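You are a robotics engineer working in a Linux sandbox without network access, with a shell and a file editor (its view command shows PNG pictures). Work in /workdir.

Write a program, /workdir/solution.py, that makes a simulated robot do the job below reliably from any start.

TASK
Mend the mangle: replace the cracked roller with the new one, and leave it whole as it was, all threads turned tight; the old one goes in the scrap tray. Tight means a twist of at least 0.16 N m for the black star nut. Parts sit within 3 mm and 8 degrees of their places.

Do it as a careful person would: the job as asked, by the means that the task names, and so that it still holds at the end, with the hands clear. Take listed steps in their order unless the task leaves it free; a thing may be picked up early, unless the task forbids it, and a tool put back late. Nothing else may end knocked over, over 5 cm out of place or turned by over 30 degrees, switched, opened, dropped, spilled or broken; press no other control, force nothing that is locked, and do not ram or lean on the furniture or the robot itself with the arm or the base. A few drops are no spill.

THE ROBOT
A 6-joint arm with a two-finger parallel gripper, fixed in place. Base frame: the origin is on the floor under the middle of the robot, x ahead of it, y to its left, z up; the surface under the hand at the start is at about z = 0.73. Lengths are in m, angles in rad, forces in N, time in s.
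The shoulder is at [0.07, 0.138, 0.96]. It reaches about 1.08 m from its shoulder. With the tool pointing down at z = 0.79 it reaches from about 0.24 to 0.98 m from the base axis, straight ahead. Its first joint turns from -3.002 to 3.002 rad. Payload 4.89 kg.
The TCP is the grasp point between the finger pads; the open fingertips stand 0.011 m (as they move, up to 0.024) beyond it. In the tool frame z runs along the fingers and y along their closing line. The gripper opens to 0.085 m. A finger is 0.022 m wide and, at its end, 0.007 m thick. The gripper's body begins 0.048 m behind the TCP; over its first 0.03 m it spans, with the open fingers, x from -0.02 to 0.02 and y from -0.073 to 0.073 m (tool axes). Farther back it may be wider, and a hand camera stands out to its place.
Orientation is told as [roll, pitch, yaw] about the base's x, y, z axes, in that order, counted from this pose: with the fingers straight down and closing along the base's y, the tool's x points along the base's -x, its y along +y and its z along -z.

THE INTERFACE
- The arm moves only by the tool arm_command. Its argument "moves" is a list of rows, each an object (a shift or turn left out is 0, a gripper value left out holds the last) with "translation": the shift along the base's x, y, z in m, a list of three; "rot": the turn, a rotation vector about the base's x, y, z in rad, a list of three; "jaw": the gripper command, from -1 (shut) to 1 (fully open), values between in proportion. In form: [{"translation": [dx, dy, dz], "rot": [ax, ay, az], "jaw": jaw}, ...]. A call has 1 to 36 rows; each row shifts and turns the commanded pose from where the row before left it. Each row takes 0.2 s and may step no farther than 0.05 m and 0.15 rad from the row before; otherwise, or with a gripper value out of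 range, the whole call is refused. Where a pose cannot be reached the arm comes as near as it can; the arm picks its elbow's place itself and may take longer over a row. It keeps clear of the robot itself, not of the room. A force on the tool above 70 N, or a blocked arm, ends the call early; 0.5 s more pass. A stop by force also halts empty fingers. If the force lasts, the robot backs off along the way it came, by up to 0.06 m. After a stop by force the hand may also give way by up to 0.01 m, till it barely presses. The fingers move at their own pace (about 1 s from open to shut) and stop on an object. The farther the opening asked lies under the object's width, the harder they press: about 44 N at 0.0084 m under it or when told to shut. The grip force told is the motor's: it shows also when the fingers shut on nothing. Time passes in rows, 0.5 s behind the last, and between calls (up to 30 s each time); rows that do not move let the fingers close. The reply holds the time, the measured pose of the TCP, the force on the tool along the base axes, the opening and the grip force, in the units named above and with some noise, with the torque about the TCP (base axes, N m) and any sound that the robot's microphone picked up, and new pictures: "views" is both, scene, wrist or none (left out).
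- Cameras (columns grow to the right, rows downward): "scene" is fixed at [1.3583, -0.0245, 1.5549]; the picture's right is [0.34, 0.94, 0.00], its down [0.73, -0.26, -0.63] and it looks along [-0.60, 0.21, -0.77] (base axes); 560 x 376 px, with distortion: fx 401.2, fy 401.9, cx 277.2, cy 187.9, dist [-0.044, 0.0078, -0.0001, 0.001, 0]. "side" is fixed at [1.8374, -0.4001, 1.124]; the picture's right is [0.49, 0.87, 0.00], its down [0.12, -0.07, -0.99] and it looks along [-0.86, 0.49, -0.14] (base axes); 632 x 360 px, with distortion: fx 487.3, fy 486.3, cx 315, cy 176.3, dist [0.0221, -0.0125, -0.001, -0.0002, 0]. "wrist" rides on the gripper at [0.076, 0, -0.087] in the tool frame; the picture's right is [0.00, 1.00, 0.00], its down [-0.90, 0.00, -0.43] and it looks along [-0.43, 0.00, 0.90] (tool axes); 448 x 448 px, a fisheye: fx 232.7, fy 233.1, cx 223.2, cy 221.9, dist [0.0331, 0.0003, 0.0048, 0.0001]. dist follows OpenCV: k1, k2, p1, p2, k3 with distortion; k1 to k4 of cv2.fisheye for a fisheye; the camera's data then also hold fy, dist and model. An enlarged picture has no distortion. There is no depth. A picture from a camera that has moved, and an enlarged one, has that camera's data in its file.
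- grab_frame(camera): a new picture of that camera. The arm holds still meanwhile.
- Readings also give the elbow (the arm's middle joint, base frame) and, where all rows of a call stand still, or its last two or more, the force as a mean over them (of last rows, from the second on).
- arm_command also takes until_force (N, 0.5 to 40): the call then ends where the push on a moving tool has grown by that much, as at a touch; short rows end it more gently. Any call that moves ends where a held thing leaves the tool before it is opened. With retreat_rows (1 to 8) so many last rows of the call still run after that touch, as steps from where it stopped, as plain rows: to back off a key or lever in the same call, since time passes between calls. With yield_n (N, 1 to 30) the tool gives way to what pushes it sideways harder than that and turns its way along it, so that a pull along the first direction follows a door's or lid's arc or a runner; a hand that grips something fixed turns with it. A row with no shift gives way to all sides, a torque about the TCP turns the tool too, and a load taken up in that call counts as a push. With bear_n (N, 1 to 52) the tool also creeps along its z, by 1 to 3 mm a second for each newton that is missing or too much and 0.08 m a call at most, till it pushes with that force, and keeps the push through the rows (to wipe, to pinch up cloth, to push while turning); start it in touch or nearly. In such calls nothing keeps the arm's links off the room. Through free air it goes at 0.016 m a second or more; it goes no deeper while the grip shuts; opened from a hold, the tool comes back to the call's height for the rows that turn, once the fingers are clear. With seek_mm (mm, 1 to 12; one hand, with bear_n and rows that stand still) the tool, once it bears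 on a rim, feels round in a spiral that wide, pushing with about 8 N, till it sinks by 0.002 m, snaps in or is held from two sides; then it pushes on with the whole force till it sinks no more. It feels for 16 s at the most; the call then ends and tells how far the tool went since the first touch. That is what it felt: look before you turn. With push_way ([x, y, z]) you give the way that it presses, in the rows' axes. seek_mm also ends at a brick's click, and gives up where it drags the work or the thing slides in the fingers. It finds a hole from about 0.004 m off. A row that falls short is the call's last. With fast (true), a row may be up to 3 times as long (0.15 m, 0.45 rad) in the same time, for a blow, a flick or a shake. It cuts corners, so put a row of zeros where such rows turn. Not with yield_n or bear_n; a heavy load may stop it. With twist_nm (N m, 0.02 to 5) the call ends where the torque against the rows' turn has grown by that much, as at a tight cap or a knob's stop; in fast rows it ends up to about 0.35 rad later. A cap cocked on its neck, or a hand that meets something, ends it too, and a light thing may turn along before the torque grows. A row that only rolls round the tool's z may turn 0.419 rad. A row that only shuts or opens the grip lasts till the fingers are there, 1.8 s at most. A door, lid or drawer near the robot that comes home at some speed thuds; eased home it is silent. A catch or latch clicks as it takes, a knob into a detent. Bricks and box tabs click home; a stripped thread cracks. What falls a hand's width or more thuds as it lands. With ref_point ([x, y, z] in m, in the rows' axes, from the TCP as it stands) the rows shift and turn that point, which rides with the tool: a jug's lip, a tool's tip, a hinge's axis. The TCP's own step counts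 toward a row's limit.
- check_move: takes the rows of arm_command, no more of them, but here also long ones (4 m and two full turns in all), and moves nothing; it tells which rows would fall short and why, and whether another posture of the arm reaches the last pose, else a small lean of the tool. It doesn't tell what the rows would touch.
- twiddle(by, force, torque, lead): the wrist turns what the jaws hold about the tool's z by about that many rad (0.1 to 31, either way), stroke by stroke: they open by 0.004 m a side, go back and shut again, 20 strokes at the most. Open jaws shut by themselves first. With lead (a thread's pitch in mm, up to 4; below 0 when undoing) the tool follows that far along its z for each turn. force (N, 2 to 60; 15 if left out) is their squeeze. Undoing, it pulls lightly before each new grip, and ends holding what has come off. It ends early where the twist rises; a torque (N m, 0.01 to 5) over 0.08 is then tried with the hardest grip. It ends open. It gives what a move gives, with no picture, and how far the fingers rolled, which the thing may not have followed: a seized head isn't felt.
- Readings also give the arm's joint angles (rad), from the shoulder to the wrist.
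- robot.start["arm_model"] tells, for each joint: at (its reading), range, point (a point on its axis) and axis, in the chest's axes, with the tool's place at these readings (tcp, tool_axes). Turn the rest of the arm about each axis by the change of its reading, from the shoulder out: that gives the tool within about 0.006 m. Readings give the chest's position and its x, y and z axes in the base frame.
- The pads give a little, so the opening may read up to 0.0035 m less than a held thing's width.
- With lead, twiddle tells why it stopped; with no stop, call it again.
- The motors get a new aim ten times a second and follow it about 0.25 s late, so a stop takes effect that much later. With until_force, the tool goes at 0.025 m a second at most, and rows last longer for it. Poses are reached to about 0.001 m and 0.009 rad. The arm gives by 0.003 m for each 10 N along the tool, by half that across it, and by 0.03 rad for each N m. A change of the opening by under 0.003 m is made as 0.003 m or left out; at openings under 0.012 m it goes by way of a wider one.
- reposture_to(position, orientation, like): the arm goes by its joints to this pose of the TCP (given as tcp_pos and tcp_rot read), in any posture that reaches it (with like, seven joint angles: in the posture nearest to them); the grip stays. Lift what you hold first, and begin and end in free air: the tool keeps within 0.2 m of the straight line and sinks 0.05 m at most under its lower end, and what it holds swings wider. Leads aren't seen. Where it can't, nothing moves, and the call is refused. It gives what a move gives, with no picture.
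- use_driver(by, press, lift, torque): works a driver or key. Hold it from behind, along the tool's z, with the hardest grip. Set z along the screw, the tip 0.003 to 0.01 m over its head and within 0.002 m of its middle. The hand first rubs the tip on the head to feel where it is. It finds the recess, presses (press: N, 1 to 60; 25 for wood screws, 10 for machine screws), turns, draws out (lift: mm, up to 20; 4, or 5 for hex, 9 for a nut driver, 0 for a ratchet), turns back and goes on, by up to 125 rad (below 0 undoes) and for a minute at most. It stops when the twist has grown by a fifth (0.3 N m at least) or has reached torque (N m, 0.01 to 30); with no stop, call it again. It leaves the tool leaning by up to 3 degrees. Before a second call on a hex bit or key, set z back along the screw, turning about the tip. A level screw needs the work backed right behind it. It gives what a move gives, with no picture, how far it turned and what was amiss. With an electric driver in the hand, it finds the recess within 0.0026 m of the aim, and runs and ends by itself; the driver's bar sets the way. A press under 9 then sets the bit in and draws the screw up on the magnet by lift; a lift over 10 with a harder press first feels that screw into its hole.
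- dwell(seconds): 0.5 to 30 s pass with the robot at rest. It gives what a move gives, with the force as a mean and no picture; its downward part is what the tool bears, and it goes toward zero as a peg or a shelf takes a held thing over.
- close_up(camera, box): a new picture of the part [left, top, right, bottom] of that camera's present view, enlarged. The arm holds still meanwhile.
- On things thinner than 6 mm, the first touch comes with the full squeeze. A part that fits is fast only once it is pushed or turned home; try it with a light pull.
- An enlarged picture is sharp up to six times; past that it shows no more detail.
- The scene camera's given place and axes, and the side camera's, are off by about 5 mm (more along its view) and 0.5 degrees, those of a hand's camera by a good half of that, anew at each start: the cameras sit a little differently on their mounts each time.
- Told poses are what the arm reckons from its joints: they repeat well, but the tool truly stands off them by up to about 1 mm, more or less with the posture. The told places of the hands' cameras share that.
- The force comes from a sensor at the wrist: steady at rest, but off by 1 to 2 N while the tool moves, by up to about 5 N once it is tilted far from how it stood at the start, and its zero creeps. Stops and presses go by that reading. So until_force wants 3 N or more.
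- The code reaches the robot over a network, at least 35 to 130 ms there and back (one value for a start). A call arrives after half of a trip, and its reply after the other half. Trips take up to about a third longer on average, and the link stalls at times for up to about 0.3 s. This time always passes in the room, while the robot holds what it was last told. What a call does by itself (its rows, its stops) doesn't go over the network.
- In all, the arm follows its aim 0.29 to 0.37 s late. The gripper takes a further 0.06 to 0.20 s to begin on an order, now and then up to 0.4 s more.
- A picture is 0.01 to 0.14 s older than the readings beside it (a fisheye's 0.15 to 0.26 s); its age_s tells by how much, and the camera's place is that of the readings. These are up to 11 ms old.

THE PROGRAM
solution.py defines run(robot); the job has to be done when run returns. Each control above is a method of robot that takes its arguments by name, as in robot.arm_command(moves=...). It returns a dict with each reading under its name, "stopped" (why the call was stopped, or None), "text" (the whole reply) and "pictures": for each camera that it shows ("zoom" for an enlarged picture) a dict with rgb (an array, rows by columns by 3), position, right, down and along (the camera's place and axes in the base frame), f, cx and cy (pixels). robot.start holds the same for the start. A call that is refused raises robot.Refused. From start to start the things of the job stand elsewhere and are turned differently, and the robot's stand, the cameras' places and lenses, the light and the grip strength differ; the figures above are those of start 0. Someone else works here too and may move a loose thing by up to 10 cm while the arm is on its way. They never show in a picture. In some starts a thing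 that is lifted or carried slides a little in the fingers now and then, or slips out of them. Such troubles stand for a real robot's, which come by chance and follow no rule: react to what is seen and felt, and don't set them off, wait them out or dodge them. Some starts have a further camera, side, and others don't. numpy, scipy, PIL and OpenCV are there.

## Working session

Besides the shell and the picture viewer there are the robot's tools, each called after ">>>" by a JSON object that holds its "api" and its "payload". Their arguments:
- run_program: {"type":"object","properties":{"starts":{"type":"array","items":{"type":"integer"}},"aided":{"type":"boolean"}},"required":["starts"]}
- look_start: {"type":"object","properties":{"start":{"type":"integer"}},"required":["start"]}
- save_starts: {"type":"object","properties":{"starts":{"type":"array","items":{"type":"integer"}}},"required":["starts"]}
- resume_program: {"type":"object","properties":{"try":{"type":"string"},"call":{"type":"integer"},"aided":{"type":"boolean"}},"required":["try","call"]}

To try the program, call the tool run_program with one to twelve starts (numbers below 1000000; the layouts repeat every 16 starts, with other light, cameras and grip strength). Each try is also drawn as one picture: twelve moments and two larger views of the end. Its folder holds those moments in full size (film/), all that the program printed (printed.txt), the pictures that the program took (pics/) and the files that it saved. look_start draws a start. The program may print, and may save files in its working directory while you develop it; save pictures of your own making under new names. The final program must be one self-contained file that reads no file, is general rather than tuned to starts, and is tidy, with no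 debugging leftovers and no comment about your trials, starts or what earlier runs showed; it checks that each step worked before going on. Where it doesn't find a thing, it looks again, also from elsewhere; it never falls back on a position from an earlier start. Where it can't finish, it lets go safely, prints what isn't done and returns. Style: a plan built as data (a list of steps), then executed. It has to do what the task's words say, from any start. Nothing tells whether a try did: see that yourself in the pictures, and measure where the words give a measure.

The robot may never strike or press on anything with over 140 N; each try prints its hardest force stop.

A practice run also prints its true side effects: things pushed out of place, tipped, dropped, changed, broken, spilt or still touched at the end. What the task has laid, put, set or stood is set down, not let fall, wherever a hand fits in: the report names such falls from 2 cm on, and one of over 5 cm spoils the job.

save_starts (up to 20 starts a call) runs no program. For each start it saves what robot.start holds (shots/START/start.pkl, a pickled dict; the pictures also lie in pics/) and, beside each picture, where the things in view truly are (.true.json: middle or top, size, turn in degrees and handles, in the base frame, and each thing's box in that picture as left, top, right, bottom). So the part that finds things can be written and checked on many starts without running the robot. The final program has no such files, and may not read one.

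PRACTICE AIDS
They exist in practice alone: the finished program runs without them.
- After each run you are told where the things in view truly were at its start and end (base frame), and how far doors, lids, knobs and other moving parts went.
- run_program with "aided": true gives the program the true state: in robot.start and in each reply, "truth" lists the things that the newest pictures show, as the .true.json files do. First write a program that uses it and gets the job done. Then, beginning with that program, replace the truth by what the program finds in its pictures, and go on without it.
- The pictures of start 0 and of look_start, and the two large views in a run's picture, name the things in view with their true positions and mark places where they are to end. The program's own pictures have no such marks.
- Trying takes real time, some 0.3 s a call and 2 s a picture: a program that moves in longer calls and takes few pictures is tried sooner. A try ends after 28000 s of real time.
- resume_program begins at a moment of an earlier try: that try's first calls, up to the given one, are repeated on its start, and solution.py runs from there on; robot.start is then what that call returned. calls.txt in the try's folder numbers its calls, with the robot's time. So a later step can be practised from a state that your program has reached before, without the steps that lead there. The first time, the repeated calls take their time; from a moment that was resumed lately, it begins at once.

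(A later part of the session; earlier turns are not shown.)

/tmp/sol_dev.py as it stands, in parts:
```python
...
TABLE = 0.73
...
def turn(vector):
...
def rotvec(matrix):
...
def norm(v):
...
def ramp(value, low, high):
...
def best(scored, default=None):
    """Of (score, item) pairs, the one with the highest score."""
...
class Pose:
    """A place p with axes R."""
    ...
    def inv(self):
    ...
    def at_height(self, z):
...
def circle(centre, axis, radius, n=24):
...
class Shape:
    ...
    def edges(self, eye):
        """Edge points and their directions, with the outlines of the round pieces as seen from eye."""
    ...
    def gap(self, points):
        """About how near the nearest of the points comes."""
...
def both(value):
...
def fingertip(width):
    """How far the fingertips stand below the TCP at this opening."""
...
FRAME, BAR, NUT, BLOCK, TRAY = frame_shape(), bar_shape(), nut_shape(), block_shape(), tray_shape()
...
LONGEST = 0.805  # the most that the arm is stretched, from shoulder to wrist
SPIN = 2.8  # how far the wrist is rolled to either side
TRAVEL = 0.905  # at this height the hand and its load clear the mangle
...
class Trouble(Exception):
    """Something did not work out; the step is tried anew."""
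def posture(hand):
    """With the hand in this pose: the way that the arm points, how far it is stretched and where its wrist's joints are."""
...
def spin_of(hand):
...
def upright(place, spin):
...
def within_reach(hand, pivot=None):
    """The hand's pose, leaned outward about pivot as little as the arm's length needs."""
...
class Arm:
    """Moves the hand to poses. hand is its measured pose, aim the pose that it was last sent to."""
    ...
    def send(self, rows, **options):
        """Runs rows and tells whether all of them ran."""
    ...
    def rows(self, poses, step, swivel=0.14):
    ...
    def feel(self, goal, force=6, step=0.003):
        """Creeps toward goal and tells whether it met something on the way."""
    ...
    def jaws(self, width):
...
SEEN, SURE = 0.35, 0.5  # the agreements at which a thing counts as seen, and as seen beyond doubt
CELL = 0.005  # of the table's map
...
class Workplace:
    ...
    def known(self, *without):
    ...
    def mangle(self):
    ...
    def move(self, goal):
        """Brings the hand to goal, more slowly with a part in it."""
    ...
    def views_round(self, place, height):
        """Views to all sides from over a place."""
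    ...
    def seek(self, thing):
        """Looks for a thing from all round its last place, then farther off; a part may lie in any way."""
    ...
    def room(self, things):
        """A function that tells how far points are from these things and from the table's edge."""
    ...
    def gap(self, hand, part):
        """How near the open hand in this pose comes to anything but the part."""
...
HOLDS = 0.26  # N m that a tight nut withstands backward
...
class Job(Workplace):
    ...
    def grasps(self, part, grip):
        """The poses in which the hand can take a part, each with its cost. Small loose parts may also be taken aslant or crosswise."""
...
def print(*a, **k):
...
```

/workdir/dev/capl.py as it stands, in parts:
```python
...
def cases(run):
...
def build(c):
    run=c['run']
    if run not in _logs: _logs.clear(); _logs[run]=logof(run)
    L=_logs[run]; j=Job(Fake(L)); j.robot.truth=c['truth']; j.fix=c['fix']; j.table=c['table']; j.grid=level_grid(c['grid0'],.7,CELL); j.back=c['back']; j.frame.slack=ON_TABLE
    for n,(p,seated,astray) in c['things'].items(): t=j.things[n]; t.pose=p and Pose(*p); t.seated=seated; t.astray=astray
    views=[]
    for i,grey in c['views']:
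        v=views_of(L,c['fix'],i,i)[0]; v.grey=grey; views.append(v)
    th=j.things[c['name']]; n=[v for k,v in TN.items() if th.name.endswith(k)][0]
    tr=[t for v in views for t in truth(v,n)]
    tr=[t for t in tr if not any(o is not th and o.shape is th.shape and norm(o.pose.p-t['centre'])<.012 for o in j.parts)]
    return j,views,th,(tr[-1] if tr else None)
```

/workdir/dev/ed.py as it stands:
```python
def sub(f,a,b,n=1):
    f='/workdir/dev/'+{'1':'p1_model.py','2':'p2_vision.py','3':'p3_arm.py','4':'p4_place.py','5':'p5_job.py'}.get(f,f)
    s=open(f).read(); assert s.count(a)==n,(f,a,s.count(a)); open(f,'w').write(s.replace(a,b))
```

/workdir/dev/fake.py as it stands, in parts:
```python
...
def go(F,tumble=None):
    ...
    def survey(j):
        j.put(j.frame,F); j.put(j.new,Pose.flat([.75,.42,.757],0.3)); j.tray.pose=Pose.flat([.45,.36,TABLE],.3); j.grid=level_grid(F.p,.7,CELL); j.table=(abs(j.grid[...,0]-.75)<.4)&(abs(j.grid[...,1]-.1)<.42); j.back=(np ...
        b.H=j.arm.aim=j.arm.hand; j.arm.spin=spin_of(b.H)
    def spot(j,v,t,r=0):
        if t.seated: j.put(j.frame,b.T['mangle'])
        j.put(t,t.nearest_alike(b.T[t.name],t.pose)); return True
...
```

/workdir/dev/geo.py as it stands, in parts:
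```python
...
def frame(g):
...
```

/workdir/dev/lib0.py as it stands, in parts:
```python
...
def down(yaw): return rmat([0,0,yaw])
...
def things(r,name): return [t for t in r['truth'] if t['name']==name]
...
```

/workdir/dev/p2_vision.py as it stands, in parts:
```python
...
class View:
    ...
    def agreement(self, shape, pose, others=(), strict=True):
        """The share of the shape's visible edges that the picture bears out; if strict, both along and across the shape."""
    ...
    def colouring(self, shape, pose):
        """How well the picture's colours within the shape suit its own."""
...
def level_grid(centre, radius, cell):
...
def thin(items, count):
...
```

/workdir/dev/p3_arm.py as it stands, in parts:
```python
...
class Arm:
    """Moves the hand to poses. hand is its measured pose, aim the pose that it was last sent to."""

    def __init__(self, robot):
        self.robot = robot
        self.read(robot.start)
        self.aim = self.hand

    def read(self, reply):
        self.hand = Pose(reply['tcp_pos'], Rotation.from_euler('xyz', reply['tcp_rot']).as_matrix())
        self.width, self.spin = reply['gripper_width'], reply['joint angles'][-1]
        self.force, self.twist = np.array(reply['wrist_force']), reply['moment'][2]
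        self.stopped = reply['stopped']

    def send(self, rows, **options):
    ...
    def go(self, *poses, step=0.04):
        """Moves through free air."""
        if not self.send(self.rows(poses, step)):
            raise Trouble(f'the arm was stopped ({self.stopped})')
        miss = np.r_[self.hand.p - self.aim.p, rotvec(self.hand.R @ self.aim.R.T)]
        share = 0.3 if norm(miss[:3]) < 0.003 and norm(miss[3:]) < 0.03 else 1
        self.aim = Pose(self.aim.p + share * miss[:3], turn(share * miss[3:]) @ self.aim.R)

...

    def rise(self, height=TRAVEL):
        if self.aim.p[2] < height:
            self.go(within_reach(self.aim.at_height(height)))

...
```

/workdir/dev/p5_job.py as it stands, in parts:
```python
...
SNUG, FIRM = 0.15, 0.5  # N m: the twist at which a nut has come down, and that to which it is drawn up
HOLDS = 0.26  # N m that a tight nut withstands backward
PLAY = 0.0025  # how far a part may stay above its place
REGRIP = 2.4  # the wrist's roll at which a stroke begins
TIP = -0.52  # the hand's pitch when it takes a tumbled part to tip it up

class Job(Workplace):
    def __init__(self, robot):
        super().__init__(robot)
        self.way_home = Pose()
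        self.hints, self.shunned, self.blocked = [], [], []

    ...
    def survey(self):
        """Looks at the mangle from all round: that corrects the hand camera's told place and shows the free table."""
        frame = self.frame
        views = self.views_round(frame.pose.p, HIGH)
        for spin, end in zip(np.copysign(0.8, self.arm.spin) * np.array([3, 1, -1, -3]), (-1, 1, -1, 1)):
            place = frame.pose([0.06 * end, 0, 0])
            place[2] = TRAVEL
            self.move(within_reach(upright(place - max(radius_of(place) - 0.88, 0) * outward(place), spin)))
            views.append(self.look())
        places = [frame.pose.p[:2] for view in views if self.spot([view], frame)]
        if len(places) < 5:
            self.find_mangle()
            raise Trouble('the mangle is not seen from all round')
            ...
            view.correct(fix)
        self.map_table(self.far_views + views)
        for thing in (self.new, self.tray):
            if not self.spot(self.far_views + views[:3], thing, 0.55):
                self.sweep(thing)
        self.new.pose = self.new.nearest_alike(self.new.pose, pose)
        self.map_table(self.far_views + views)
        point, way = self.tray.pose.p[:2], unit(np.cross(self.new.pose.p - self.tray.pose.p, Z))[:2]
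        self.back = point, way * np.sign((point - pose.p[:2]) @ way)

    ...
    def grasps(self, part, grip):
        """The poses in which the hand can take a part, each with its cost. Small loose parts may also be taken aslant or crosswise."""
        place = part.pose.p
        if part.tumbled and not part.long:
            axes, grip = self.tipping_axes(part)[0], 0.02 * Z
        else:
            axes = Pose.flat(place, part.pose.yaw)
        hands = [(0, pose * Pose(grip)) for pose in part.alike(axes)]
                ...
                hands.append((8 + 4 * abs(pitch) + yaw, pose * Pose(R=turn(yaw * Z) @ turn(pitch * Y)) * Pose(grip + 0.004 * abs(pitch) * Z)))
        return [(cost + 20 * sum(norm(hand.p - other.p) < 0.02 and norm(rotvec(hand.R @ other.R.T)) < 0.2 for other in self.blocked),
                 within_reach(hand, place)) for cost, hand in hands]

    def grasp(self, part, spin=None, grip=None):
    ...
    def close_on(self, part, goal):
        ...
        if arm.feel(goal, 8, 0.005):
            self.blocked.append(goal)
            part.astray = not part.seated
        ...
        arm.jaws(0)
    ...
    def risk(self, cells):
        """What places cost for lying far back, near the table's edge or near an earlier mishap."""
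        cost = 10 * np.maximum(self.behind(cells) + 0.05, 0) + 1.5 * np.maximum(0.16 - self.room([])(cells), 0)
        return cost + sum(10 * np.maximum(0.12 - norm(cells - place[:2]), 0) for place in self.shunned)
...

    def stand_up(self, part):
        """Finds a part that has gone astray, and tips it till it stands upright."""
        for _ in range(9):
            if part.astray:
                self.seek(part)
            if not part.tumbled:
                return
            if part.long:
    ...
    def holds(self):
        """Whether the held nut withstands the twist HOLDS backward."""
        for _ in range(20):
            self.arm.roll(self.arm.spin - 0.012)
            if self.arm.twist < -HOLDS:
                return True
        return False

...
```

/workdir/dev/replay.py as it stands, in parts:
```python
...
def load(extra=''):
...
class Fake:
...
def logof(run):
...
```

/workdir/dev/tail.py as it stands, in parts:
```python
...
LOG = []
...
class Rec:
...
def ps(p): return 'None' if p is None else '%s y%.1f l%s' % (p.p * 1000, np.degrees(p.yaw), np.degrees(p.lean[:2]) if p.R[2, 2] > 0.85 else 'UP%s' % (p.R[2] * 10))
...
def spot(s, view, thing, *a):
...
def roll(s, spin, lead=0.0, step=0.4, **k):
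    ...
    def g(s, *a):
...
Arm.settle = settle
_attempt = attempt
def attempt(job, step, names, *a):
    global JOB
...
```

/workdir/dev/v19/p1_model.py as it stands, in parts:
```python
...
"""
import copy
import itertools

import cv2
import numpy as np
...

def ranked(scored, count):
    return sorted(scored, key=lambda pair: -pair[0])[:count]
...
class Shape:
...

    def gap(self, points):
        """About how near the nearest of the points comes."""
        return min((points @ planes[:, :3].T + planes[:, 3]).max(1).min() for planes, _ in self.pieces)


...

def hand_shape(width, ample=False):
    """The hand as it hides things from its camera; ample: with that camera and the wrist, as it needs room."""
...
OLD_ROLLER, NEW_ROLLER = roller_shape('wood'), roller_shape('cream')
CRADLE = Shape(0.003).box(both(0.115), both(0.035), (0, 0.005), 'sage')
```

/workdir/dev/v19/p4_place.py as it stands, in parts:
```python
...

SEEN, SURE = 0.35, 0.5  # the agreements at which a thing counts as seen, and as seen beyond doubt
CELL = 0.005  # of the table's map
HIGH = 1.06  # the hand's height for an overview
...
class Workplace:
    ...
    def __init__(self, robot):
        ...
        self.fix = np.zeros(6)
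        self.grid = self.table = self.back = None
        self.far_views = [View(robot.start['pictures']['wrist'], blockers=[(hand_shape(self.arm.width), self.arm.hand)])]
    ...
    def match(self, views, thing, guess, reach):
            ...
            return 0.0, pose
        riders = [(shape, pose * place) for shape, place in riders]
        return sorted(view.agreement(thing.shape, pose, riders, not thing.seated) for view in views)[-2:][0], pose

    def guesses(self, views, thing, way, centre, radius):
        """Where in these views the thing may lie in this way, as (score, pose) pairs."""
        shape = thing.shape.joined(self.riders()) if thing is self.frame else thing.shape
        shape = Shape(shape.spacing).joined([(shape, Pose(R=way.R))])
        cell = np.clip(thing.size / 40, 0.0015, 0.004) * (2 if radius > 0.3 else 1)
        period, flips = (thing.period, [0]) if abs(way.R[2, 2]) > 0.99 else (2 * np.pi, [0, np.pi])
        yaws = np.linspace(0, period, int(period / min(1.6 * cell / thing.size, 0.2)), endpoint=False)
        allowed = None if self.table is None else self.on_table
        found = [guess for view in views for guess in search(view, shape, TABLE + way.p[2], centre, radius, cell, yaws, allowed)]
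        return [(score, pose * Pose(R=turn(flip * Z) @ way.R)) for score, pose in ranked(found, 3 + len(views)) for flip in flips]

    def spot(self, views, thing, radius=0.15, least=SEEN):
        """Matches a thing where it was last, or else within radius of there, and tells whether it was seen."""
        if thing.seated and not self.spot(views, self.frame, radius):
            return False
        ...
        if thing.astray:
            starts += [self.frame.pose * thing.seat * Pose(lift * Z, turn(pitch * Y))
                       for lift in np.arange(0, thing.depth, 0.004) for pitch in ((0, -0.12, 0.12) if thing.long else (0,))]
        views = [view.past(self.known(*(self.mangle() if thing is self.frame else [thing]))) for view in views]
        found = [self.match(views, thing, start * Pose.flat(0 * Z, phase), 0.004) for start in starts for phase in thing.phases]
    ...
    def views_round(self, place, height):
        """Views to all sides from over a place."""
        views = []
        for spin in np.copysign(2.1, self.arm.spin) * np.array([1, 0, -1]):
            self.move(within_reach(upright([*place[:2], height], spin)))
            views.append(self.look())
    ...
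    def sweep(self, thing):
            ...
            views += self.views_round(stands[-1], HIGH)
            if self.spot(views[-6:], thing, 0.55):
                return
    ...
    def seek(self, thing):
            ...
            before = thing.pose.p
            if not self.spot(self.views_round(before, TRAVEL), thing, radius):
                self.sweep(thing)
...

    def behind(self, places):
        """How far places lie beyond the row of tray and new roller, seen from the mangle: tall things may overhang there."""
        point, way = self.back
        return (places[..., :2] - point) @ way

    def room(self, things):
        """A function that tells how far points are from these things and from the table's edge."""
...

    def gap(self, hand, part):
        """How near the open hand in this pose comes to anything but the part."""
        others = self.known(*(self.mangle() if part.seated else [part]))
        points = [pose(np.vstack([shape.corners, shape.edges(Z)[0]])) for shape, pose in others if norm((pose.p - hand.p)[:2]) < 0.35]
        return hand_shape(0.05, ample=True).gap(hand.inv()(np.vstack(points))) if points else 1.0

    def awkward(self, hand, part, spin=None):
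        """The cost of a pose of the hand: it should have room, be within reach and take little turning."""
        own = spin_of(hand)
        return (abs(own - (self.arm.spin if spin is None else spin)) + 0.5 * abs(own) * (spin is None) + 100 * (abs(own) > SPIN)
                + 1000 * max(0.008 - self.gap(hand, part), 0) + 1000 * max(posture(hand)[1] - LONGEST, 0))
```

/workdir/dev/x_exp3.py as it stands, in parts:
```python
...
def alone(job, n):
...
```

```bash
cd /workdir/dev; ls -la /tmp/t15.pkl t15.py; pgrep -af t15; grep -n "glaring\|def colouring" p2_vision.py; ls -t /tmp/bash_jobs.$UID | head -3
```

```text
-rw-r--r-- 1 agent agent 699264 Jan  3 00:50 /tmp/t15.pkl
-rw-r--r-- 1 agent agent    950 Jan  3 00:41 t15.py
75:            glaring = ramp(rgb[..., 0], 230, 248) * ramp(warm, 0.1, 0.25)
76:            return np.maximum(ramp(warm, 0.35, 0.55) * ramp(green - red, 0.0, -0.1), glaring).astype(np.float32)
131:    def colouring(self, shape, pose):
480226760148
```

```bash
cd /workdir/dev && cat > t15b.py <<'E'
import pickle,numpy as np
R=pickle.load(open('/tmp/t15.pkl','rb')); norm=np.linalg.norm
def f(m): return '%.2f c%.2f'%(m[0],sorted(m[4])[-2]) if m else '    -     '
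for run,i,name,args,t,M,ok,p,Rm,dt in R:
    true=[m for m in M if t and norm(m[1]-t['centre'])<.006 and ('roller' in name or abs(np.degrees(np.arccos(np.clip(m[2][2,2],-1,1)))-t['tilt'])<15)]
    near=[m for m in M if t and norm(m[1]-t['centre'])<.025 and not any(m is x for x in true)]
    false=[m for m in M if not t or norm(m[1]-t['centre'])>=.025]
    b=lambda L:max(L,key=lambda m:m[0],default=None)
    bc=lambda L:max(L,key=lambda m:m[0]*min(1,sorted(m[4])[-2]/.6),default=None)
    print(run[-2:],i,name[:12].ljust(12),args[0],'tilt',t and t['tilt'],'| true',f(b(true)),'| near',f(b(near)),'| false',f(b(false)),'|',f(bc(false)),'%.0fs'%dt)
E
python3 t15b.py
```

```text
49 166 first block  0.25 tilt 90 | true 0.52 c0.97 | near 0.45 c0.77 | false 0.45 c1.00 | 0.45 c1.00 24s
49 172 first block  0.1 tilt 90 | true 0.76 c0.98 | near 0.50 c0.80 | false 0.41 c0.22 | 0.34 c0.53 17s
49 205 first block  0.25 tilt 0 | true 0.72 c0.96 | near 0.64 c0.92 | false 0.26 c0.00 | 0.26 c0.00 23s
49 287 new roller   0.25 tilt 141 | true     -      | near 0.42 c0.55 | false 0.39 c0.08 | 0.31 c0.43 11s
49 293 new roller   0.1 tilt 141 | true 0.75 c0.77 | near 0.42 c0.69 | false 0.47 c0.00 | 0.16 c0.58 8s
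50 77 first nut    0.25 tilt 0 | true 0.73 c0.99 | near 0.52 c0.99 | false 0.31 c0.47 | 0.31 c0.47 11s
52 166 first block  0.25 tilt 149 | true     -      | near 0.57 c0.95 | false 0.49 c0.98 | 0.49 c0.98 25s
52 172 first block  0.1 tilt 149 | true     -      | near 0.59 c0.99 | false 0.42 c0.13 | 0.42 c0.13 16s
52 195 first block  0.25 tilt 180 | true 0.59 c0.96 | near 0.69 c0.96 | false 0.48 c0.69 | 0.48 c0.69 23s
52 221 first block  0.25 tilt None | true     -      | near     -      | false 0.64 c0.91 | 0.64 c0.91 23s
52 254 first block  0.25 tilt 90 | true 0.65 c0.99 | near 0.38 c0.93 | false 0.43 c0.14 | 0.41 c0.46 23s
52 415 spring bar   0.25 tilt 0 | true 0.81 c0.95 | near 0.31 c0.95 | false 0.27 c0.00 | 0.18 c0.15 11s
52 479 spring bar   0.25 tilt 0 | true 0.90 c0.88 | near 0.34 c0.84 | false 0.24 c0.00 | 0.17 c0.14 11s
53 148 spring bar   0.25 tilt 180 | true     -      | near 0.80 c0.97 | false 0.23 c0.46 | 0.22 c0.62 11s
53 154 spring bar   0.1 tilt 180 | true     -      | near 0.80 c0.96 | false 0.21 c0.43 | 0.21 c0.43 9s
53 207 first block  0.25 tilt 0 | true 0.77 c0.96 | near 0.61 c0.96 | false 0.37 c1.00 | 0.37 c1.00 25s
53 427 second nut   0.25 tilt 0 | true 0.70 c0.98 | near 0.38 c0.71 | false 0.20 c0.20 | 0.19 c0.20 11s
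53 443 second nut   0.25 tilt 0 | true 0.68 c0.97 | near 0.42 c0.96 | false 0.21 c0.10 | 0.18 c0.65 11s
54 203 cracked roll 0.25 tilt 137 | true 0.77 c1.00 | near 0.40 c0.78 | false 0.36 c0.99 | 0.36 c0.99 11s
54 209 cracked roll 0.1 tilt 137 | true 0.75 c1.00 | near 0.38 c1.00 | false 0.27 c0.07 | 0.21 c0.71 9s
54 255 new roller   0.25 tilt 46 | true 0.75 c0.73 | near 0.45 c0.78 | false 0.29 c0.69 | 0.29 c0.69 11s
55 132 second nut   0.25 tilt 0 | true 0.80 c0.80 | near 0.57 c0.79 | false 0.37 c0.52 | 0.37 c0.52 11s
55 138 second nut   0.1 tilt 0 | true 0.82 c0.91 | near 0.55 c0.91 | false 0.23 c0.15 | 0.20 c0.73 7s
55 276 first block  0.25 tilt 90 | true 0.67 c1.00 | near 0.49 c0.74 | false 0.40 c0.88 | 0.40 c0.88 24s
55 282 first block  0.1 tilt 90 | true 0.67 c0.99 | near 0.44 c0.98 | false 0.34 c0.06 | 0.27 c0.10 16s
55 315 first block  0.25 tilt 0 | true 0.72 c0.96 | near 0.63 c0.95 | false 0.38 c0.89 | 0.38 c0.89 24s
57 90 first nut    0.25 tilt 180 | true     -      | near     -      | false 0.40 c0.24 | 0.39 c0.57 10s
57 96 first nut    0.1 tilt 180 | true     -      | near     -      | false 0.60 c0.73 | 0.60 c0.73 8s
57 102 first nut    0.1 tilt 180 | true     -      | near     -      | false 0.51 c0.63 | 0.51 c0.63 8s
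57 115 first nut    0.25 tilt 180 | true     -      | near     -      | false 0.39 c0.54 | 0.39 c0.54 11s
57 134 first nut    0.55 tilt 180 | true     -      | near     -      | false 0.39 c1.00 | 0.39 c1.00 10s
57 140 first nut    0.1 tilt 180 | true     -      | near     -      | false 0.35 c0.57 | 0.35 c0.57 7s
57 146 first nut    0.55 tilt 180 | true     -      | near     -      | false 0.37 c1.00 | 0.37 c1.00 10s
57 176 first nut    0.25 tilt 180 | true     -      | near     -      | false 0.37 c0.66 | 0.37 c0.66 11s
57 182 first nut    0.1 tilt 180 | true     -      | near     -      | false 0.47 c0.44 | 0.47 c0.44 6s
57 192 first nut    0.25 tilt 180 | true     -      | near     -      | false 0.52 c0.37 | 0.35 c0.57 9s
57 212 first nut    0.55 tilt 180 | true     -      | near     -      | false 0.43 c0.48 | 0.43 c0.48 10s
57 253 first nut    0.1 tilt 180 | true     -      | near     -      | false 0.43 c0.50 | 0.43 c0.64 7s
57 266 first nut    0.25 tilt 180 | true     -      | near     -      | false 0.48 c0.48 | 0.48 c0.58 10s
57 280 first nut    0.25 tilt 180 | true     -      | near     -      | false 0.47 c0.89 | 0.47 c0.89 11s
57 286 first nut    0.1 tilt 180 | true     -      | near     -      | false 0.61 c0.59 | 0.61 c0.59 8s
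57 296 first nut    0.25 tilt 180 | true     -      | near     -      | false 0.56 c0.56 | 0.56 c0.56 11s
57 316 first nut    0.55 tilt 180 | true     -      | near     -      | false 0.33 c0.72 | 0.33 c0.72 10s
57 328 first nut    0.1 tilt 180 | true     -      | near     -      | false 0.34 c0.57 | 0.34 c0.57 7s
57 334 first nut    0.55 tilt 180 | true     -      | near     -      | false 0.37 c0.97 | 0.37 c0.97 10s
57 346 first nut    0.1 tilt 180 | true     -      | near     -      | false 0.44 c0.70 | 0.44 c0.70 7s
57 360 first nut    0.25 tilt 180 | true     -      | near     -      | false 0.38 c0.66 | 0.38 c0.66 11s
57 366 first nut    0.1 tilt 180 | true     -      | near     -      | false 0.34 c0.40 | 0.27 c1.00 6s
57 372 first nut    0.55 tilt 180 | true     -      | near     -      | false 0.38 c0.03 | 0.32 c0.76 10s
57 378 first nut    0.1 tilt 180 | true     -      | near     -      | false 0.37 c0.45 | 0.33 c0.92 8s
57 394 first nut    0.25 tilt 180 | true     -      | near     -      | false 0.43 c0.57 | 0.43 c0.57 11s
58 148 spring bar   0.25 tilt 0 | true 0.82 c0.85 | near 0.27 c0.86 | false 0.20 c0.37 | 0.20 c0.45 11s
58 191 second block 0.25 tilt 0 | true 0.72 c0.89 | near 0.60 c0.80 | false 0.31 c0.98 | 0.31 c0.98 24s
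58 256 new roller   0.25 tilt 90 | true 0.65 c0.84 | near 0.50 c0.89 | false 0.32 c0.00 | 0.22 c0.01 10s
58 262 new roller   0.1 tilt 90 | true 0.59 c0.41 | near 0.40 c0.41 | false 0.27 c0.06 | 0.26 c0.21 5s
58 278 new roller   0.25 tilt 90 | true 0.74 c0.46 | near 0.38 c0.45 | false 0.26 c0.00 | 0.20 c0.36 7s
61 202 cracked roll 0.25 tilt 90 | true 0.69 c1.00 | near 0.44 c1.00 | false 0.44 c0.00 | 0.40 c0.84 10s
61 208 cracked roll 0.1 tilt 90 | true 0.70 c1.00 | near 0.45 c1.00 | false 0.34 c0.00 | 0.30 c0.79 8s
61 335 first nut    0.25 tilt 0 | true 0.74 c1.00 | near 0.55 c1.00 | false 0.27 c0.00 | 0.21 c0.66 11s
62 131 second nut   0.25 tilt 180 | true     -      | near     -      | false 0.37 c0.63 | 0.37 c0.63 10s
62 137 second nut   0.1 tilt 180 | true     -      | near     -      | false 0.31 c0.74 | 0.31 c0.74 7s
62 143 second nut   0.55 tilt 180 | true 0.24 c1.00 | near 0.61 c0.97 | false 0.49 c0.96 | 0.49 c0.96 10s
63 77 first nut    0.25 tilt 0 | true 0.68 c1.00 | near 0.36 c0.92 | false 0.32 c0.80 | 0.32 c0.80 10s
63 83 first nut    0.1 tilt 0 | true 0.68 c1.00 | near 0.28 c0.89 | false 0.28 c0.23 | 0.19 c0.58 7s
63 210 first block  0.25 tilt 0 | true 0.68 c0.91 | near 0.63 c0.93 | false 0.43 c1.00 | 0.43 c1.00 25s
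63 235 second block 0.25 tilt 15 | true 0.29 c0.91 | near 0.35 c0.84 | false 0.47 c1.00 | 0.47 c1.00 26s
63 241 second block 0.1 tilt 15 | true 0.45 c0.62 | near 0.25 c0.51 | false 0.46 c0.00 | 0.32 c0.70 16s
63 255 second block 0.25 tilt 15 | true 0.30 c1.00 | near 0.36 c0.92 | false 0.45 c1.00 | 0.45 c1.00 25s
63 261 second block 0.1 tilt 15 | true 0.65 c0.93 | near 0.34 c0.89 | false 0.40 c1.00 | 0.40 c1.00 17s
63 267 second block 0.1 tilt 15 | true 0.65 c0.98 | near 0.39 c0.93 | false 0.31 c0.69 | 0.31 c0.69 17s
63 284 second block 0.25 tilt 15 | true 0.66 c0.98 | near 0.36 c0.88 | false 0.48 c0.97 | 0.48 c0.97 27s
63 359 cracked roll 0.25 tilt 14 | true 0.69 c1.00 | near 0.37 c0.95 | false 0.34 c0.00 | 0.29 c0.78 11s
63 365 cracked roll 0.1 tilt 14 | true 0.69 c1.00 | near 0.38 c0.95 | false 0.29 c0.77 | 0.29 c0.77 10s
64 90 first nut    0.25 tilt 0 | true 0.75 c1.00 | near 0.56 c1.00 | false 0.27 c0.47 | 0.26 c0.87 11s
64 200 second block 0.25 tilt 90 | true 0.48 c0.86 | near 0.36 c0.65 | false 0.40 c0.95 | 0.40 c0.95 27s
64 206 second block 0.55 tilt 90 | true 0.58 c0.86 | near 0.34 c0.87 | false 0.49 c0.99 | 0.49 c0.99 24s
```

```bash
cd /workdir/dev && cat > t15c.py <<'E'
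from capl import *
R=pickle.load(open('/tmp/t15.pkl','rb')); CC={}
j=None
for run,i,name,args,t,M,ok,p,Rm,dt in R:
    if run not in CC: CC={run:cases(run)}
    c=[c for c in CC[run] if c['i']==i][0]
    if j is None: j=Job(Fake(logof('020_start62')))
    for n,(p,seated,astray) in c['things'].items(): j.things[n].pose=p and Pose(*p)
    th=j.things[name]; j.table=ndimage.binary_fill_holes(c['table']); j.grid=level_grid(c['grid0'],.7,CELL); room=j.room([])
    def feat(m):
        P=Pose(m[1],m[2]); pts=P(np.vstack([th.shape.corners,thin(th.shape.points,200)]))
        deep=min([s.gap(q.inv()(pts)) for s,q in j.known(th)]); low=pts[:,2].min()-TABLE
        col=1 if th.long else ramp(sorted(m[4])[-2],.3,.8)
        return m[0]*col*ramp(min(deep,low),-.005,-.002)*(room(m[1])>0.01),m[0],deep*1000,low*1000
    f=lambda L:'%.2f (%.2f %5.1f %5.1f)'%max(map(feat,sorted(L,key=lambda m:-m[0])[:14])) if L else ' '*23
    true=[m for m in M if t and norm(m[1]-t['centre'])<.006 and (th.long or abs(np.degrees(np.arccos(np.clip(m[2][2,2],-1,1)))-t['tilt'])<15)]
    near=[m for m in M if t and norm(m[1]-t['centre'])<.025 and not any(m is x for x in true)]
    false=[m for m in M if not t or norm(m[1]-t['centre'])>=.025]
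    s='%s %d %s t%s | %s | %s | %s'%(run[-2:],i,name[-6:],t and t['tilt'],f(true),f(near),f(false))
    if run[-2:]!='57' or float(f(false)[:4])>.35: print(s)
E
python3 t15c.py
```

```text
49 166  block t90 | 0.46 (0.46  26.1  -1.8) | 0.43 (0.45  24.3   8.6) | 0.20 (0.37  -3.2  -3.4)
49 172  block t90 | 0.76 (0.76  24.7   1.1) | 0.50 (0.50  25.8   8.8) | 0.14 (0.29  -2.5  -1.5)
49 205  block t0 | 0.72 (0.72  67.7  -0.4) | 0.64 (0.64  67.8   2.6) | 0.00 (0.26  -1.6  10.7)
49 287 roller t141 |                         | 0.42 (0.42  62.4   9.8) | 0.39 (0.39  66.6   9.6)
49 293 roller t141 | 0.75 (0.75  69.7   0.2) | 0.42 (0.42  72.4   0.1) | 0.47 (0.47   0.7  68.2)
50 77 st nut t0 | 0.73 (0.73  -1.4  10.9) | 0.52 (0.52   2.3  14.6) | 0.17 (0.23  -1.3   2.3)
52 166  block t149 |                         | 0.57 (0.57   2.8  -0.8) | 0.01 (0.28  -4.9  -2.6)
52 172  block t149 |                         | 0.53 (0.55  -2.1   0.6) | 0.00 (0.42   8.3  10.2)
52 195  block t180 | 0.59 (0.59  37.3  -1.6) | 0.38 (0.38  39.8  -0.1) | 0.12 (0.35  -3.7  -0.7)
52 221  block tNone |                         |                         | 0.64 (0.64  58.1  -0.4)
52 254  block t90 | 0.65 (0.65  37.3  -1.7) | 0.38 (0.38  35.4  -0.3) | 0.05 (0.36  -3.8  -1.2)
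52 415 ng bar t0 | 0.81 (0.81   0.4  -1.8) | 0.24 (0.24   0.5  -2.0) | 0.27 (0.27  -1.8  -1.7)
52 479 ng bar t0 | 0.85 (0.85   0.8  -1.5) | 0.26 (0.26   0.9  -1.8) | 0.23 (0.23  -1.7  -1.8)
53 148 ng bar t180 | 0.80 (0.80  18.3  -0.4) | 0.30 (0.30  18.6  -0.1) | 0.23 (0.23   0.0 112.5)
53 154 ng bar t180 | 0.80 (0.80  18.5  -0.5) | 0.29 (0.29  19.1  -0.1) | 0.18 (0.21  -2.4  82.0)
53 207  block t0 | 0.77 (0.77  50.6   0.1) | 0.61 (0.61  50.3   3.5) | 0.06 (0.37  -3.0  -4.5)
53 427 nd nut t0 | 0.70 (0.70   0.2  12.5) | 0.34 (0.34   2.6  14.9) | 0.00 (0.20  -0.9 112.5)
53 443 nd nut t0 | 0.68 (0.68   0.3  12.6) | 0.42 (0.42   2.1  14.4) | 0.13 (0.18   0.2  -0.3)
54 203 roller t137 | 0.77 (0.77   4.2  -0.9) | 0.37 (0.37   2.4   0.5) | 0.34 (0.34   1.4  68.0)
54 209 roller t137 | 0.75 (0.75   3.7  -0.9) | 0.38 (0.38   1.1  -1.2) | 0.27 (0.27   1.0  54.2)
54 255 roller t46 | 0.75 (0.75   0.9  10.9) | 0.45 (0.45  -1.2  13.1) | 0.25 (0.25   2.8  73.2)
55 132 nd nut t0 | 0.80 (0.80  31.6  -0.4) | 0.56 (0.57  30.9   6.4) | 0.23 (0.23   3.5   1.9)
55 138 nd nut t0 | 0.82 (0.82  31.8  -0.4) | 0.55 (0.55  31.9   3.4) | 0.18 (0.20   1.3   0.6)
55 276  block t90 | 0.67 (0.67   4.1   9.1) | 0.32 (0.38  -2.5   1.6) | 0.10 (0.26  -2.8   5.3)
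55 282  block t90 | 0.67 (0.67   5.5  10.5) | 0.43 (0.43  -1.9   3.1) | 0.00 (0.34  -1.5  67.6)
55 315  block t0 | 0.72 (0.72  78.3  -0.8) | 0.63 (0.63  77.7   4.8) | 0.05 (0.37  -4.4  -2.4)
57 96 st nut t180 |                         |                         | 0.53 (0.59   8.0   1.5)
57 134 st nut t180 |                         |                         | 0.39 (0.39   5.6   1.5)
57 146 st nut t180 |                         |                         | 0.37 (0.37   5.3   1.2)
57 253 st nut t180 |                         |                         | 0.41 (0.41   3.7   1.8)
57 280 st nut t180 |                         |                         | 0.47 (0.47   1.0   2.1)
57 286 st nut t180 |                         |                         | 0.40 (0.48  -2.0   1.2)
57 334 st nut t180 |                         |                         | 0.37 (0.37  15.1   3.3)
58 148 ng bar t0 | 0.82 (0.82  49.2  -1.7) | 0.27 (0.27  41.1  -1.7) | 0.20 (0.20  -0.8  80.8)
58 191  block t0 | 0.72 (0.72   4.8  -0.2) | 0.60 (0.60   7.7  -1.2) | 0.00 (0.31  -4.0  -5.2)
58 256 roller t90 | 0.00 (0.65  94.3  -2.4) | 0.00 (0.50  86.1   3.4) | 0.24 (0.24  83.6  -1.4)
58 262 roller t90 | 0.00 (0.59  93.6  -1.4) | 0.00 (0.40  91.5  -0.4) | 0.00 (0.27 153.0   8.0)
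58 278 roller t90 | 0.00 (0.74  93.5  -0.5) | 0.00 (0.38  91.0   1.0) | 0.00 (0.26  89.1  -7.2)
61 202 roller t90 | 0.00 (0.69 -14.2  -1.7) | 0.00 (0.44 -11.9  -2.1) | 0.37 (0.37  -2.0  61.1)
61 208 roller t90 | 0.00 (0.70 -14.7  -1.5) | 0.00 (0.45 -13.1  -0.8) | 0.34 (0.34   0.1  48.1)
61 335 st nut t0 | 0.16 (0.73  -4.3  -1.4) | 0.45 (0.55  -2.6   1.3) | 0.15 (0.21   0.9   0.8)
62 131 nd nut t180 |                         |                         | 0.22 (0.22   1.1   1.8)
62 137 nd nut t180 |                         |                         | 0.20 (0.20   2.4   1.3)
62 143 nd nut t180 | 0.24 (0.24 155.0   0.8) | 0.61 (0.61 147.3   2.6) | 0.38 (0.38  -1.4  13.9)
63 77 st nut t0 | 0.68 (0.68  -0.8 115.7) | 0.36 (0.36  -1.9 110.1) | 0.32 (0.32  -1.4   0.4)
63 83 st nut t0 | 0.68 (0.68  -0.7 115.9) | 0.27 (0.28  -2.1 109.7) | 0.05 (0.17  -1.3  -0.0)
63 210  block t0 | 0.68 (0.68  49.8  -0.1) | 0.63 (0.63  49.9   6.2) | 0.00 (0.43  -4.8  -5.4)
63 235  block t15 | 0.29 (0.29  -1.0  72.2) | 0.35 (0.35   2.7  78.1) | 0.14 (0.26  -3.1   9.0)
63 241  block t15 | 0.29 (0.45  -0.1  68.6) | 0.10 (0.25   1.6  76.4) | 0.10 (0.25  -3.5   9.8)
63 255  block t15 | 0.30 (0.30  -1.5  69.5) | 0.36 (0.36   0.6  75.8) | 0.26 (0.26  -1.9  -1.5)
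63 261  block t15 | 0.65 (0.65   0.1  68.1) | 0.34 (0.34   1.2  75.5) | 0.00 (0.40  -4.2 -11.0)
63 267  block t15 | 0.65 (0.65  -0.2  68.0) | 0.39 (0.39   0.5  75.8) | 0.21 (0.28  -1.7  11.5)
63 284  block t15 | 0.66 (0.66  -0.1  67.8) | 0.36 (0.36   0.8  74.9) | 0.37 (0.41  -2.1   9.3)
63 359 roller t14 | 0.69 (0.69   0.5  44.8) | 0.37 (0.37   0.1  44.6) | 0.29 (0.29   0.8  63.2)
63 365 roller t14 | 0.69 (0.69   0.3  44.5) | 0.38 (0.38  -0.1  44.2) | 0.29 (0.29  -0.0  63.0)
64 90 st nut t0 | 0.75 (0.75  57.8  -0.7) | 0.56 (0.56  57.8   3.2) | 0.26 (0.26   3.9  -0.5)
64 200  block t90 | 0.48 (0.48  18.3  -1.1) | 0.21 (0.36  10.3  -2.6) | 0.19 (0.31   6.4  18.4)
64 206  block t90 | 0.58 (0.58  17.4   0.8) | 0.34 (0.34  20.3   1.5) | 0.28 (0.45  -2.5   8.8)
```

```bash
cd /workdir/dev && mkdir -p v20 && cp p*.py v20/ && python3 - <<'E'
from ed import sub
# ---- model
sub('1','''    def gap(self, points):
        """About how near the nearest of the points comes."""
        return min((points @ planes[:, :3].T + planes[:, 3]).max(1).min() for planes, _ in self.pieces)
''','''    def gap(self, points, painted=False):
        """About how near the nearest of the points comes; painted: to the coloured pieces alone."""
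        return min((points @ planes[:, :3].T + planes[:, 3]).max(1).min() for planes, colour in self.pieces if colour or not painted)
''')
sub('1','''def hand_shape(width, ample=False):''','''@functools.lru_cache(maxsize=32)
def hand_shape(width, ample=False):''')
sub('1','''import copy
import itertools
''','''import copy
import functools
import itertools
''')
# ---- arm
sub('3','''    """Moves the hand to poses. hand is its measured pose, aim the pose that it was last sent to."""
''','''    """Moves the hand to poses. hand is its measured pose, aim the pose that it was last sent to.

    back is a line on the table, as a point and its normal, behind which tall things may overhang.
    blocked lists the poses that the hand was kept from.
    """
''')
sub('3','''        self.aim = self.hand

    def read(''','''        self.aim, self.back, self.blocked = self.hand, (np.zeros(2), np.zeros(2)), []

    def behind(self, places):
        return (places[..., :2] - self.back[0]) @ self.back[1]

    def read(''')
sub('3','''        """Moves through free air."""
        if not self.send(self.rows(poses, step)):
            raise Trouble(f'the arm was stopped ({self.stopped})')
''','''        """Moves through free air; far back it keeps low and goes by feel."""
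        poses = [pose.at_height(min(pose.p[2], np.interp(self.behind(pose.p), (0.04, 0.07, 0.14), (1.3, TRAVEL, 0.83)))) for pose in poses]
        wary = max(self.behind(pose.p) for pose in (self.aim, *poses)) > 0.04
        if not self.send(self.rows(poses, step), **({'until_force': 15} if wary else {})):
            self.blocked.append(poses[-1])
            raise Trouble(f'the arm was stopped ({self.stopped})')
''')
sub('3','''    def rise(self''','''    def wipe(self, shift):
        """Slides the hand along while it bears down."""
        self.send(self.rows([self.aim + shift], 0.003), bear_n=6, push_way=[0, 0, -1])
        self.aim = self.hand

    def rise(self''')
# ---- place
sub('4','''SEEN, SURE = 0.35, 0.5  # the agreements at which a thing counts as seen, and as seen beyond doubt
''','''SEEN, FOUND, SURE = 0.35, 0.42, 0.5  # the agreements at which a thing counts as seen, as found when lost, and as beyond doubt
''')
sub('4','self.grid = self.table = self.back = None','self.grid = self.table = None')
sub('4','''        riders = [(shape, pose * place) for shape, place in riders]
        return sorted(view.agreement(thing.shape, pose, riders, not thing.seated) for view in views)[-2:][0], pose
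''','''        riders = [(shape, pose * place) for shape, place in riders]
        score = second_best(view.agreement(thing.shape, pose, riders, not thing.seated) for view in views)
        return score * (self.credit(views, thing, pose) if thing.astray else 1), pose

    def headroom(self, part, pose):
        """How far a part in this pose keeps from sinking into the table or into another thing."""
        points = pose(np.vstack([part.shape.corners, thin(part.shape.points, 200)]))
        return min([points[:, 2].min() - TABLE] + [shape.gap(place.inv()(points), painted=True) for shape, place in self.known(part)])

    def credit(self, views, part, pose):
        """How far a stray part may be believed in this pose. A small one must also show its colour, and should lie on the plain table."""
        credit = ramp(self.headroom(part, pose), -0.0055, -0.0025)
        if not part.long:
            credit *= ramp(second_best(view.colouring(part.shape, pose) for view in views), 0.3, 0.8)
            credit *= 1 if self.room([])(pose.p) > 0.01 else 0.7
        return credit
''')
sub('1','''def ranked(''','''def second_best(values):
    return sorted(values)[-2:][0]


def ranked(''')
sub('4','''            starts += [self.frame.pose * thing.seat * Pose(lift * Z, turn(pitch * Y))
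                       for lift in np.arange(0, thing.depth, 0.004) for pitch in ((0, -0.12, 0.12) if thing.long else (0,))]
''','''            cant = 0.12 * Y if thing.long else 0.22 * X
            starts += [self.frame.pose * thing.seat * Pose(lift * Z, turn(side * cant))
                       for lift in np.arange(0, thing.depth, 0.004) for side in ((0,) if thing.shape is NUT else (0, -1, 1))]
''')
sub('4','''        """Views to all sides from over a place."""
        views = []
''','''        """Views to all sides from over a place, or from as near as nothing overhangs."""
        place, views = place[:2] - max(self.arm.behind(place), 0) * self.arm.back[1], []
''')
sub('4','upright([*place[:2], height], spin)','upright([*place, height], spin)')
sub('4','self.spot(views[-6:], thing, 0.55)','self.spot(views[-6:], thing, 0.55, FOUND)')
sub('4','self.spot(self.views_round(before, TRAVEL), thing, radius)','self.spot(self.views_round(before, TRAVEL), thing, radius, FOUND)')
sub('4','''    def behind(self, places):
        """How far places lie beyond the row of tray and new roller, seen from the mangle: tall things may overhang there."""
        point, way = self.back
        return (places[..., :2] - point) @ way

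''','')
sub('4','''    def gap(self, hand, part):
        """How near the open hand in this pose comes to anything but the part."""
        others = self.known(*(self.mangle() if part.seated else [part]))
        points = [pose(np.vstack([shape.corners, shape.edges(Z)[0]])) for shape, pose in others if norm((pose.p - hand.p)[:2]) < 0.35]
        return hand_shape(0.05, ample=True).gap(hand.inv()(np.vstack(points))) if points else 1.0

    def awkward(self, hand, part, spin=None):
        """The cost of a pose of the hand: it should have room, be within reach and take little turning."""
        own = spin_of(hand)
        return (abs(own - (self.arm.spin if spin is None else spin)) + 0.5 * abs(own) * (spin is None) + 100 * (abs(own) > SPIN)
                + 1000 * max(0.008 - self.gap(hand, part), 0) + 1000 * max(posture(hand)[1] - LONGEST, 0))
''','''    def gap(self, hand, part, width=0.05):
        """How near the hand in this pose, opened to width, comes to anything but the part."""
        own, gaps = hand_shape(width, ample=True), [1.0]
        for shape, pose in self.known(*(self.mangle() if part.seated else [part])):
            if norm((pose.p - hand.p)[:2]) < 0.35:
                place = hand.inv() * pose
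                gaps += [own.gap(place(np.vstack([shape.corners, shape.edges(Z)[0]]))), shape.gap(place.inv()(own.corners), painted=True) + 0.002]
        return min(gaps)

    def awkward(self, hand, part, spin=None, width=0.05):
        """The cost of a pose of the hand: it should have room, be within reach, keep the wrist in front and take little turning."""
        own, (_, stretch, joints) = spin_of(hand), posture(hand)
        return (abs(own - (self.arm.spin if spin is None else spin)) + 0.5 * abs(own) * (spin is None) + 100 * (abs(own) > SPIN)
                + 1000 * max(0.008 - self.gap(hand, part, width), 0) + 1000 * max(stretch - LONGEST, 0)
                + 200 * max(self.arm.behind(joints[2]) - 0.06, 0))
''')
# ---- job
sub('5','self.hints, self.shunned, self.blocked = [], [], []','self.hints, self.shunned = [], []')
sub('5','''        self.back = point, way''','''        self.arm.back = point, way''')
sub('5','''"""Looks at the mangle from all round: that corrects the hand camera's told place and shows the free table."""''',
'''"""Looks at the mangle from all round: that corrects the hand camera's told place and shows the free table.

        The row of tray and new roller marks the back of the workplace.
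        """''')
sub('5','np.maximum(self.behind(cells) + 0.05, 0)','np.maximum(self.arm.behind(cells) + 0.05, 0)')
sub('5','''        return [(cost + 20 * sum(norm(hand.p - other.p) < 0.02 and norm(rotvec(hand.R @ other.R.T)) < 0.2 for other in self.blocked),
                 within_reach(hand, place)) for cost, hand in hands]
''','''        return [(cost + 20 * sum(norm(rotvec(hand.R @ other.R.T)) < 0.2 for other in self.setbacks(part)), within_reach(hand, place))
                for cost, hand in hands]

    def setbacks(self, part):
        """The poses at a loose part that the hand was kept from."""
        return [hand for hand in self.arm.blocked if norm((hand.p - part.pose.p)[:2]) < 0.035 and not part.seated]
''')
sub('5','self.blocked.append(goal)','arm.blocked.append(goal)')
sub('5','''    def stand_up(self, part):
        """Finds a part that has gone astray, and tips it till it stands upright."""
        for _ in range(9):
            if part.astray:
                self.seek(part)
            if not part.tumbled:
''','''    def cramped(self, part):
        gaps = [self.gap(hand, part) for cost, hand in self.grasps(part, part.grip) if abs(spin_of(hand)) < SPIN]
        return max(gaps, default=0) < 0.002 or len(self.setbacks(part)) > 1

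    def drag_out(self, part):
        """Presses the shut fingertips on a part that lies too near something to be taken, and slides it toward the open table."""
        arm, clearance, choices = self.arm, self.room(self.known(part)), []
        top = part.pose.at_height(part.pose(part.shape.corners)[:, 2].max()).p
        least = min(self.headroom(part, part.pose), 0) - 0.001
        for way in circle(0 * Z, Z, 1, 12):
            if min(self.headroom(part, part.pose + share * DRAG * way) for share in np.linspace(0.1, 1, 6)) > least:
                room = clearance((part.pose + DRAG * way)(part.shape.corners)).min()
                for yaw, lean in itertools.product(np.arange(4) * np.pi / 2, (0, 0.25, 0.5, 0.7)):
                    axes = turn(lean * np.cross(Z, way)) @ turn((np.arctan2(way[1], way[0]) + yaw) * Z)
                    tips = SHUT_TIPS @ axes.T
                    hand = Pose(top - 0.002 * way - tips[tips[:, 2] < tips[:, 2].min() + 0.001].mean(0), axes)
                    cost = max(self.awkward(hand + share * DRAG * way, part, width=0) for share in (0, 0.5, 1))
                    choices.append((-cost - 200 * max(0.04 - room, 0) - 4 * lean, (hand, way)))
        if not choices:
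            raise Trouble(f'the {part.name} is hemmed in')
        hand, way = best(choices)[1]
        arm.jaws(0)
        self.move(hand + 0.04 * hand.R[:, 2])
        if arm.feel(hand + -0.004 * Z, 5) and arm.hand.p[2] < hand.p[2] + 0.005:
            arm.wipe(DRAG * way)
            part.pose += DRAG * way
        part.astray = True
        arm.go(arm.aim * Pose(0.04 * Z))

    def stand_up(self, part):
        """Finds a part that has gone astray, gets it out into the open and tips it till it stands upright."""
        for _ in range(9):
            if part.astray:
                self.seek(part)
                if not part.seated and self.cramped(part):
                    self.drag_out(part)
                    continue
            if not part.tumbled:
''')
sub('5','''TIP = -0.52''','''DRAG = 0.06  # how far a part is slid out of a tight spot
TIP = -0.52''')
sub('1','''CRADLE = Shape''','''SHUT_TIPS = np.array([(x, y, -fingertip(0)) for x in both(0.011) for y in both(0.007)])
CRADLE = Shape''')
sub('5','''HOLDS = 0.26  # N m that a tight nut withstands backward
''','''HOLDS, STEADY = 0.27, 0.21  # N m that a tight nut withstands backward, for a moment or for several steps
''')
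sub('5','''        """Whether the held nut withstands the twist HOLDS backward."""
        for _ in range(20):
            self.arm.roll(self.arm.spin - 0.012)
            if self.arm.twist < -HOLDS:
                return True
''','''        """Whether the held nut withstands a try to turn it back."""
        twists = [0.0] * 4
        for _ in range(20):
            self.arm.roll(self.arm.spin - 0.012)
            twists.append(-self.arm.twist)
            if twists[-1] > HOLDS or np.mean(twists[-4:]) > STEADY:
                return True
''')
sub('capl.py',"j.back=c['back']","j.arm.back=c['back']")
sub('fake.py',"j.back=(","j.arm.back=(")
sub('fake.py',"def spot(j,v,t,r=0):","def spot(j,v,t,r=0,l=0):")
sub('tail.py','''_attempt = attempt
''','''_wipe = Arm.wipe
def wipe(s, shift):
    p = s.hand.p; _wipe(s, shift); print('  wipe #%d %s moved %s F %s lean %s' % (len(LOG) - 1, shift * 1000, (s.hand.p - p) * 1000, s.force, np.degrees(s.hand.lean))); print('    ' + s.reply.get('text', '')[:300].replace('\\n', ' | '))
Arm.wipe = wipe
_attempt = attempt
''')
E
cd /workdir
cat > dev/t16.py <<'E'
from capl import *
g['builtins']=type('B',(),{'print':staticmethod(lambda *a,**k:None)})
class Stop(Exception): pass
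for run,idx in (('020_start50',0),('020_start53',3),('020_start52',5),('020_start61',2),('020_start62',2),('020_start64',1),('020_start55',2),('020_start52',1),('020_start54',2),('020_start61',1)):
    c=cases(run)[idx]; j,views,th,t=build(c); ok=j.spot(views,th,c['args'][0],FOUND); th.astray=False
    t0=time.time(); cr=j.cramped(th); G=j.grasps(th,th.grip); b=best((-c_-j.awkward(h,th),h) for c_,h in G)
    F=j.frame.pose.inv()
    print(run,c['i'],th.name,ok,'in frame',ps(F*th.pose),'behind %.2f'%j.arm.behind(th.pose.p),'cramped',cr,'best %.1f gap %.1f lean %.2f'%(b[0],j.gap(b[1],th)*1000,norm(b[1].lean)),'%.1fs'%(time.time()-t0))
    if cr:
        def mv(goal): print('   drag hand',ps(F*goal),'lean',(F.R@goal.lean).round(2)*10,'gap %.1f'%(1000*j.gap(goal*Pose(-.04*Z),th,0)),'spin %.1f'%spin_of(goal))
        j.move=mv; j.arm.jaws=lambda w:None; j.arm.feel=lambda *a:True; j.arm.hand=Pose(); j.arm.go=lambda *a:None; j.arm.wipe=lambda s:print('   wipe',F.R@s*1000)
        t0=time.time(); j.drag_out(th); print('   %.1fs'%(time.time()-t0))
E
cd dev && python3 t16.py
```

```text
(no output)
```

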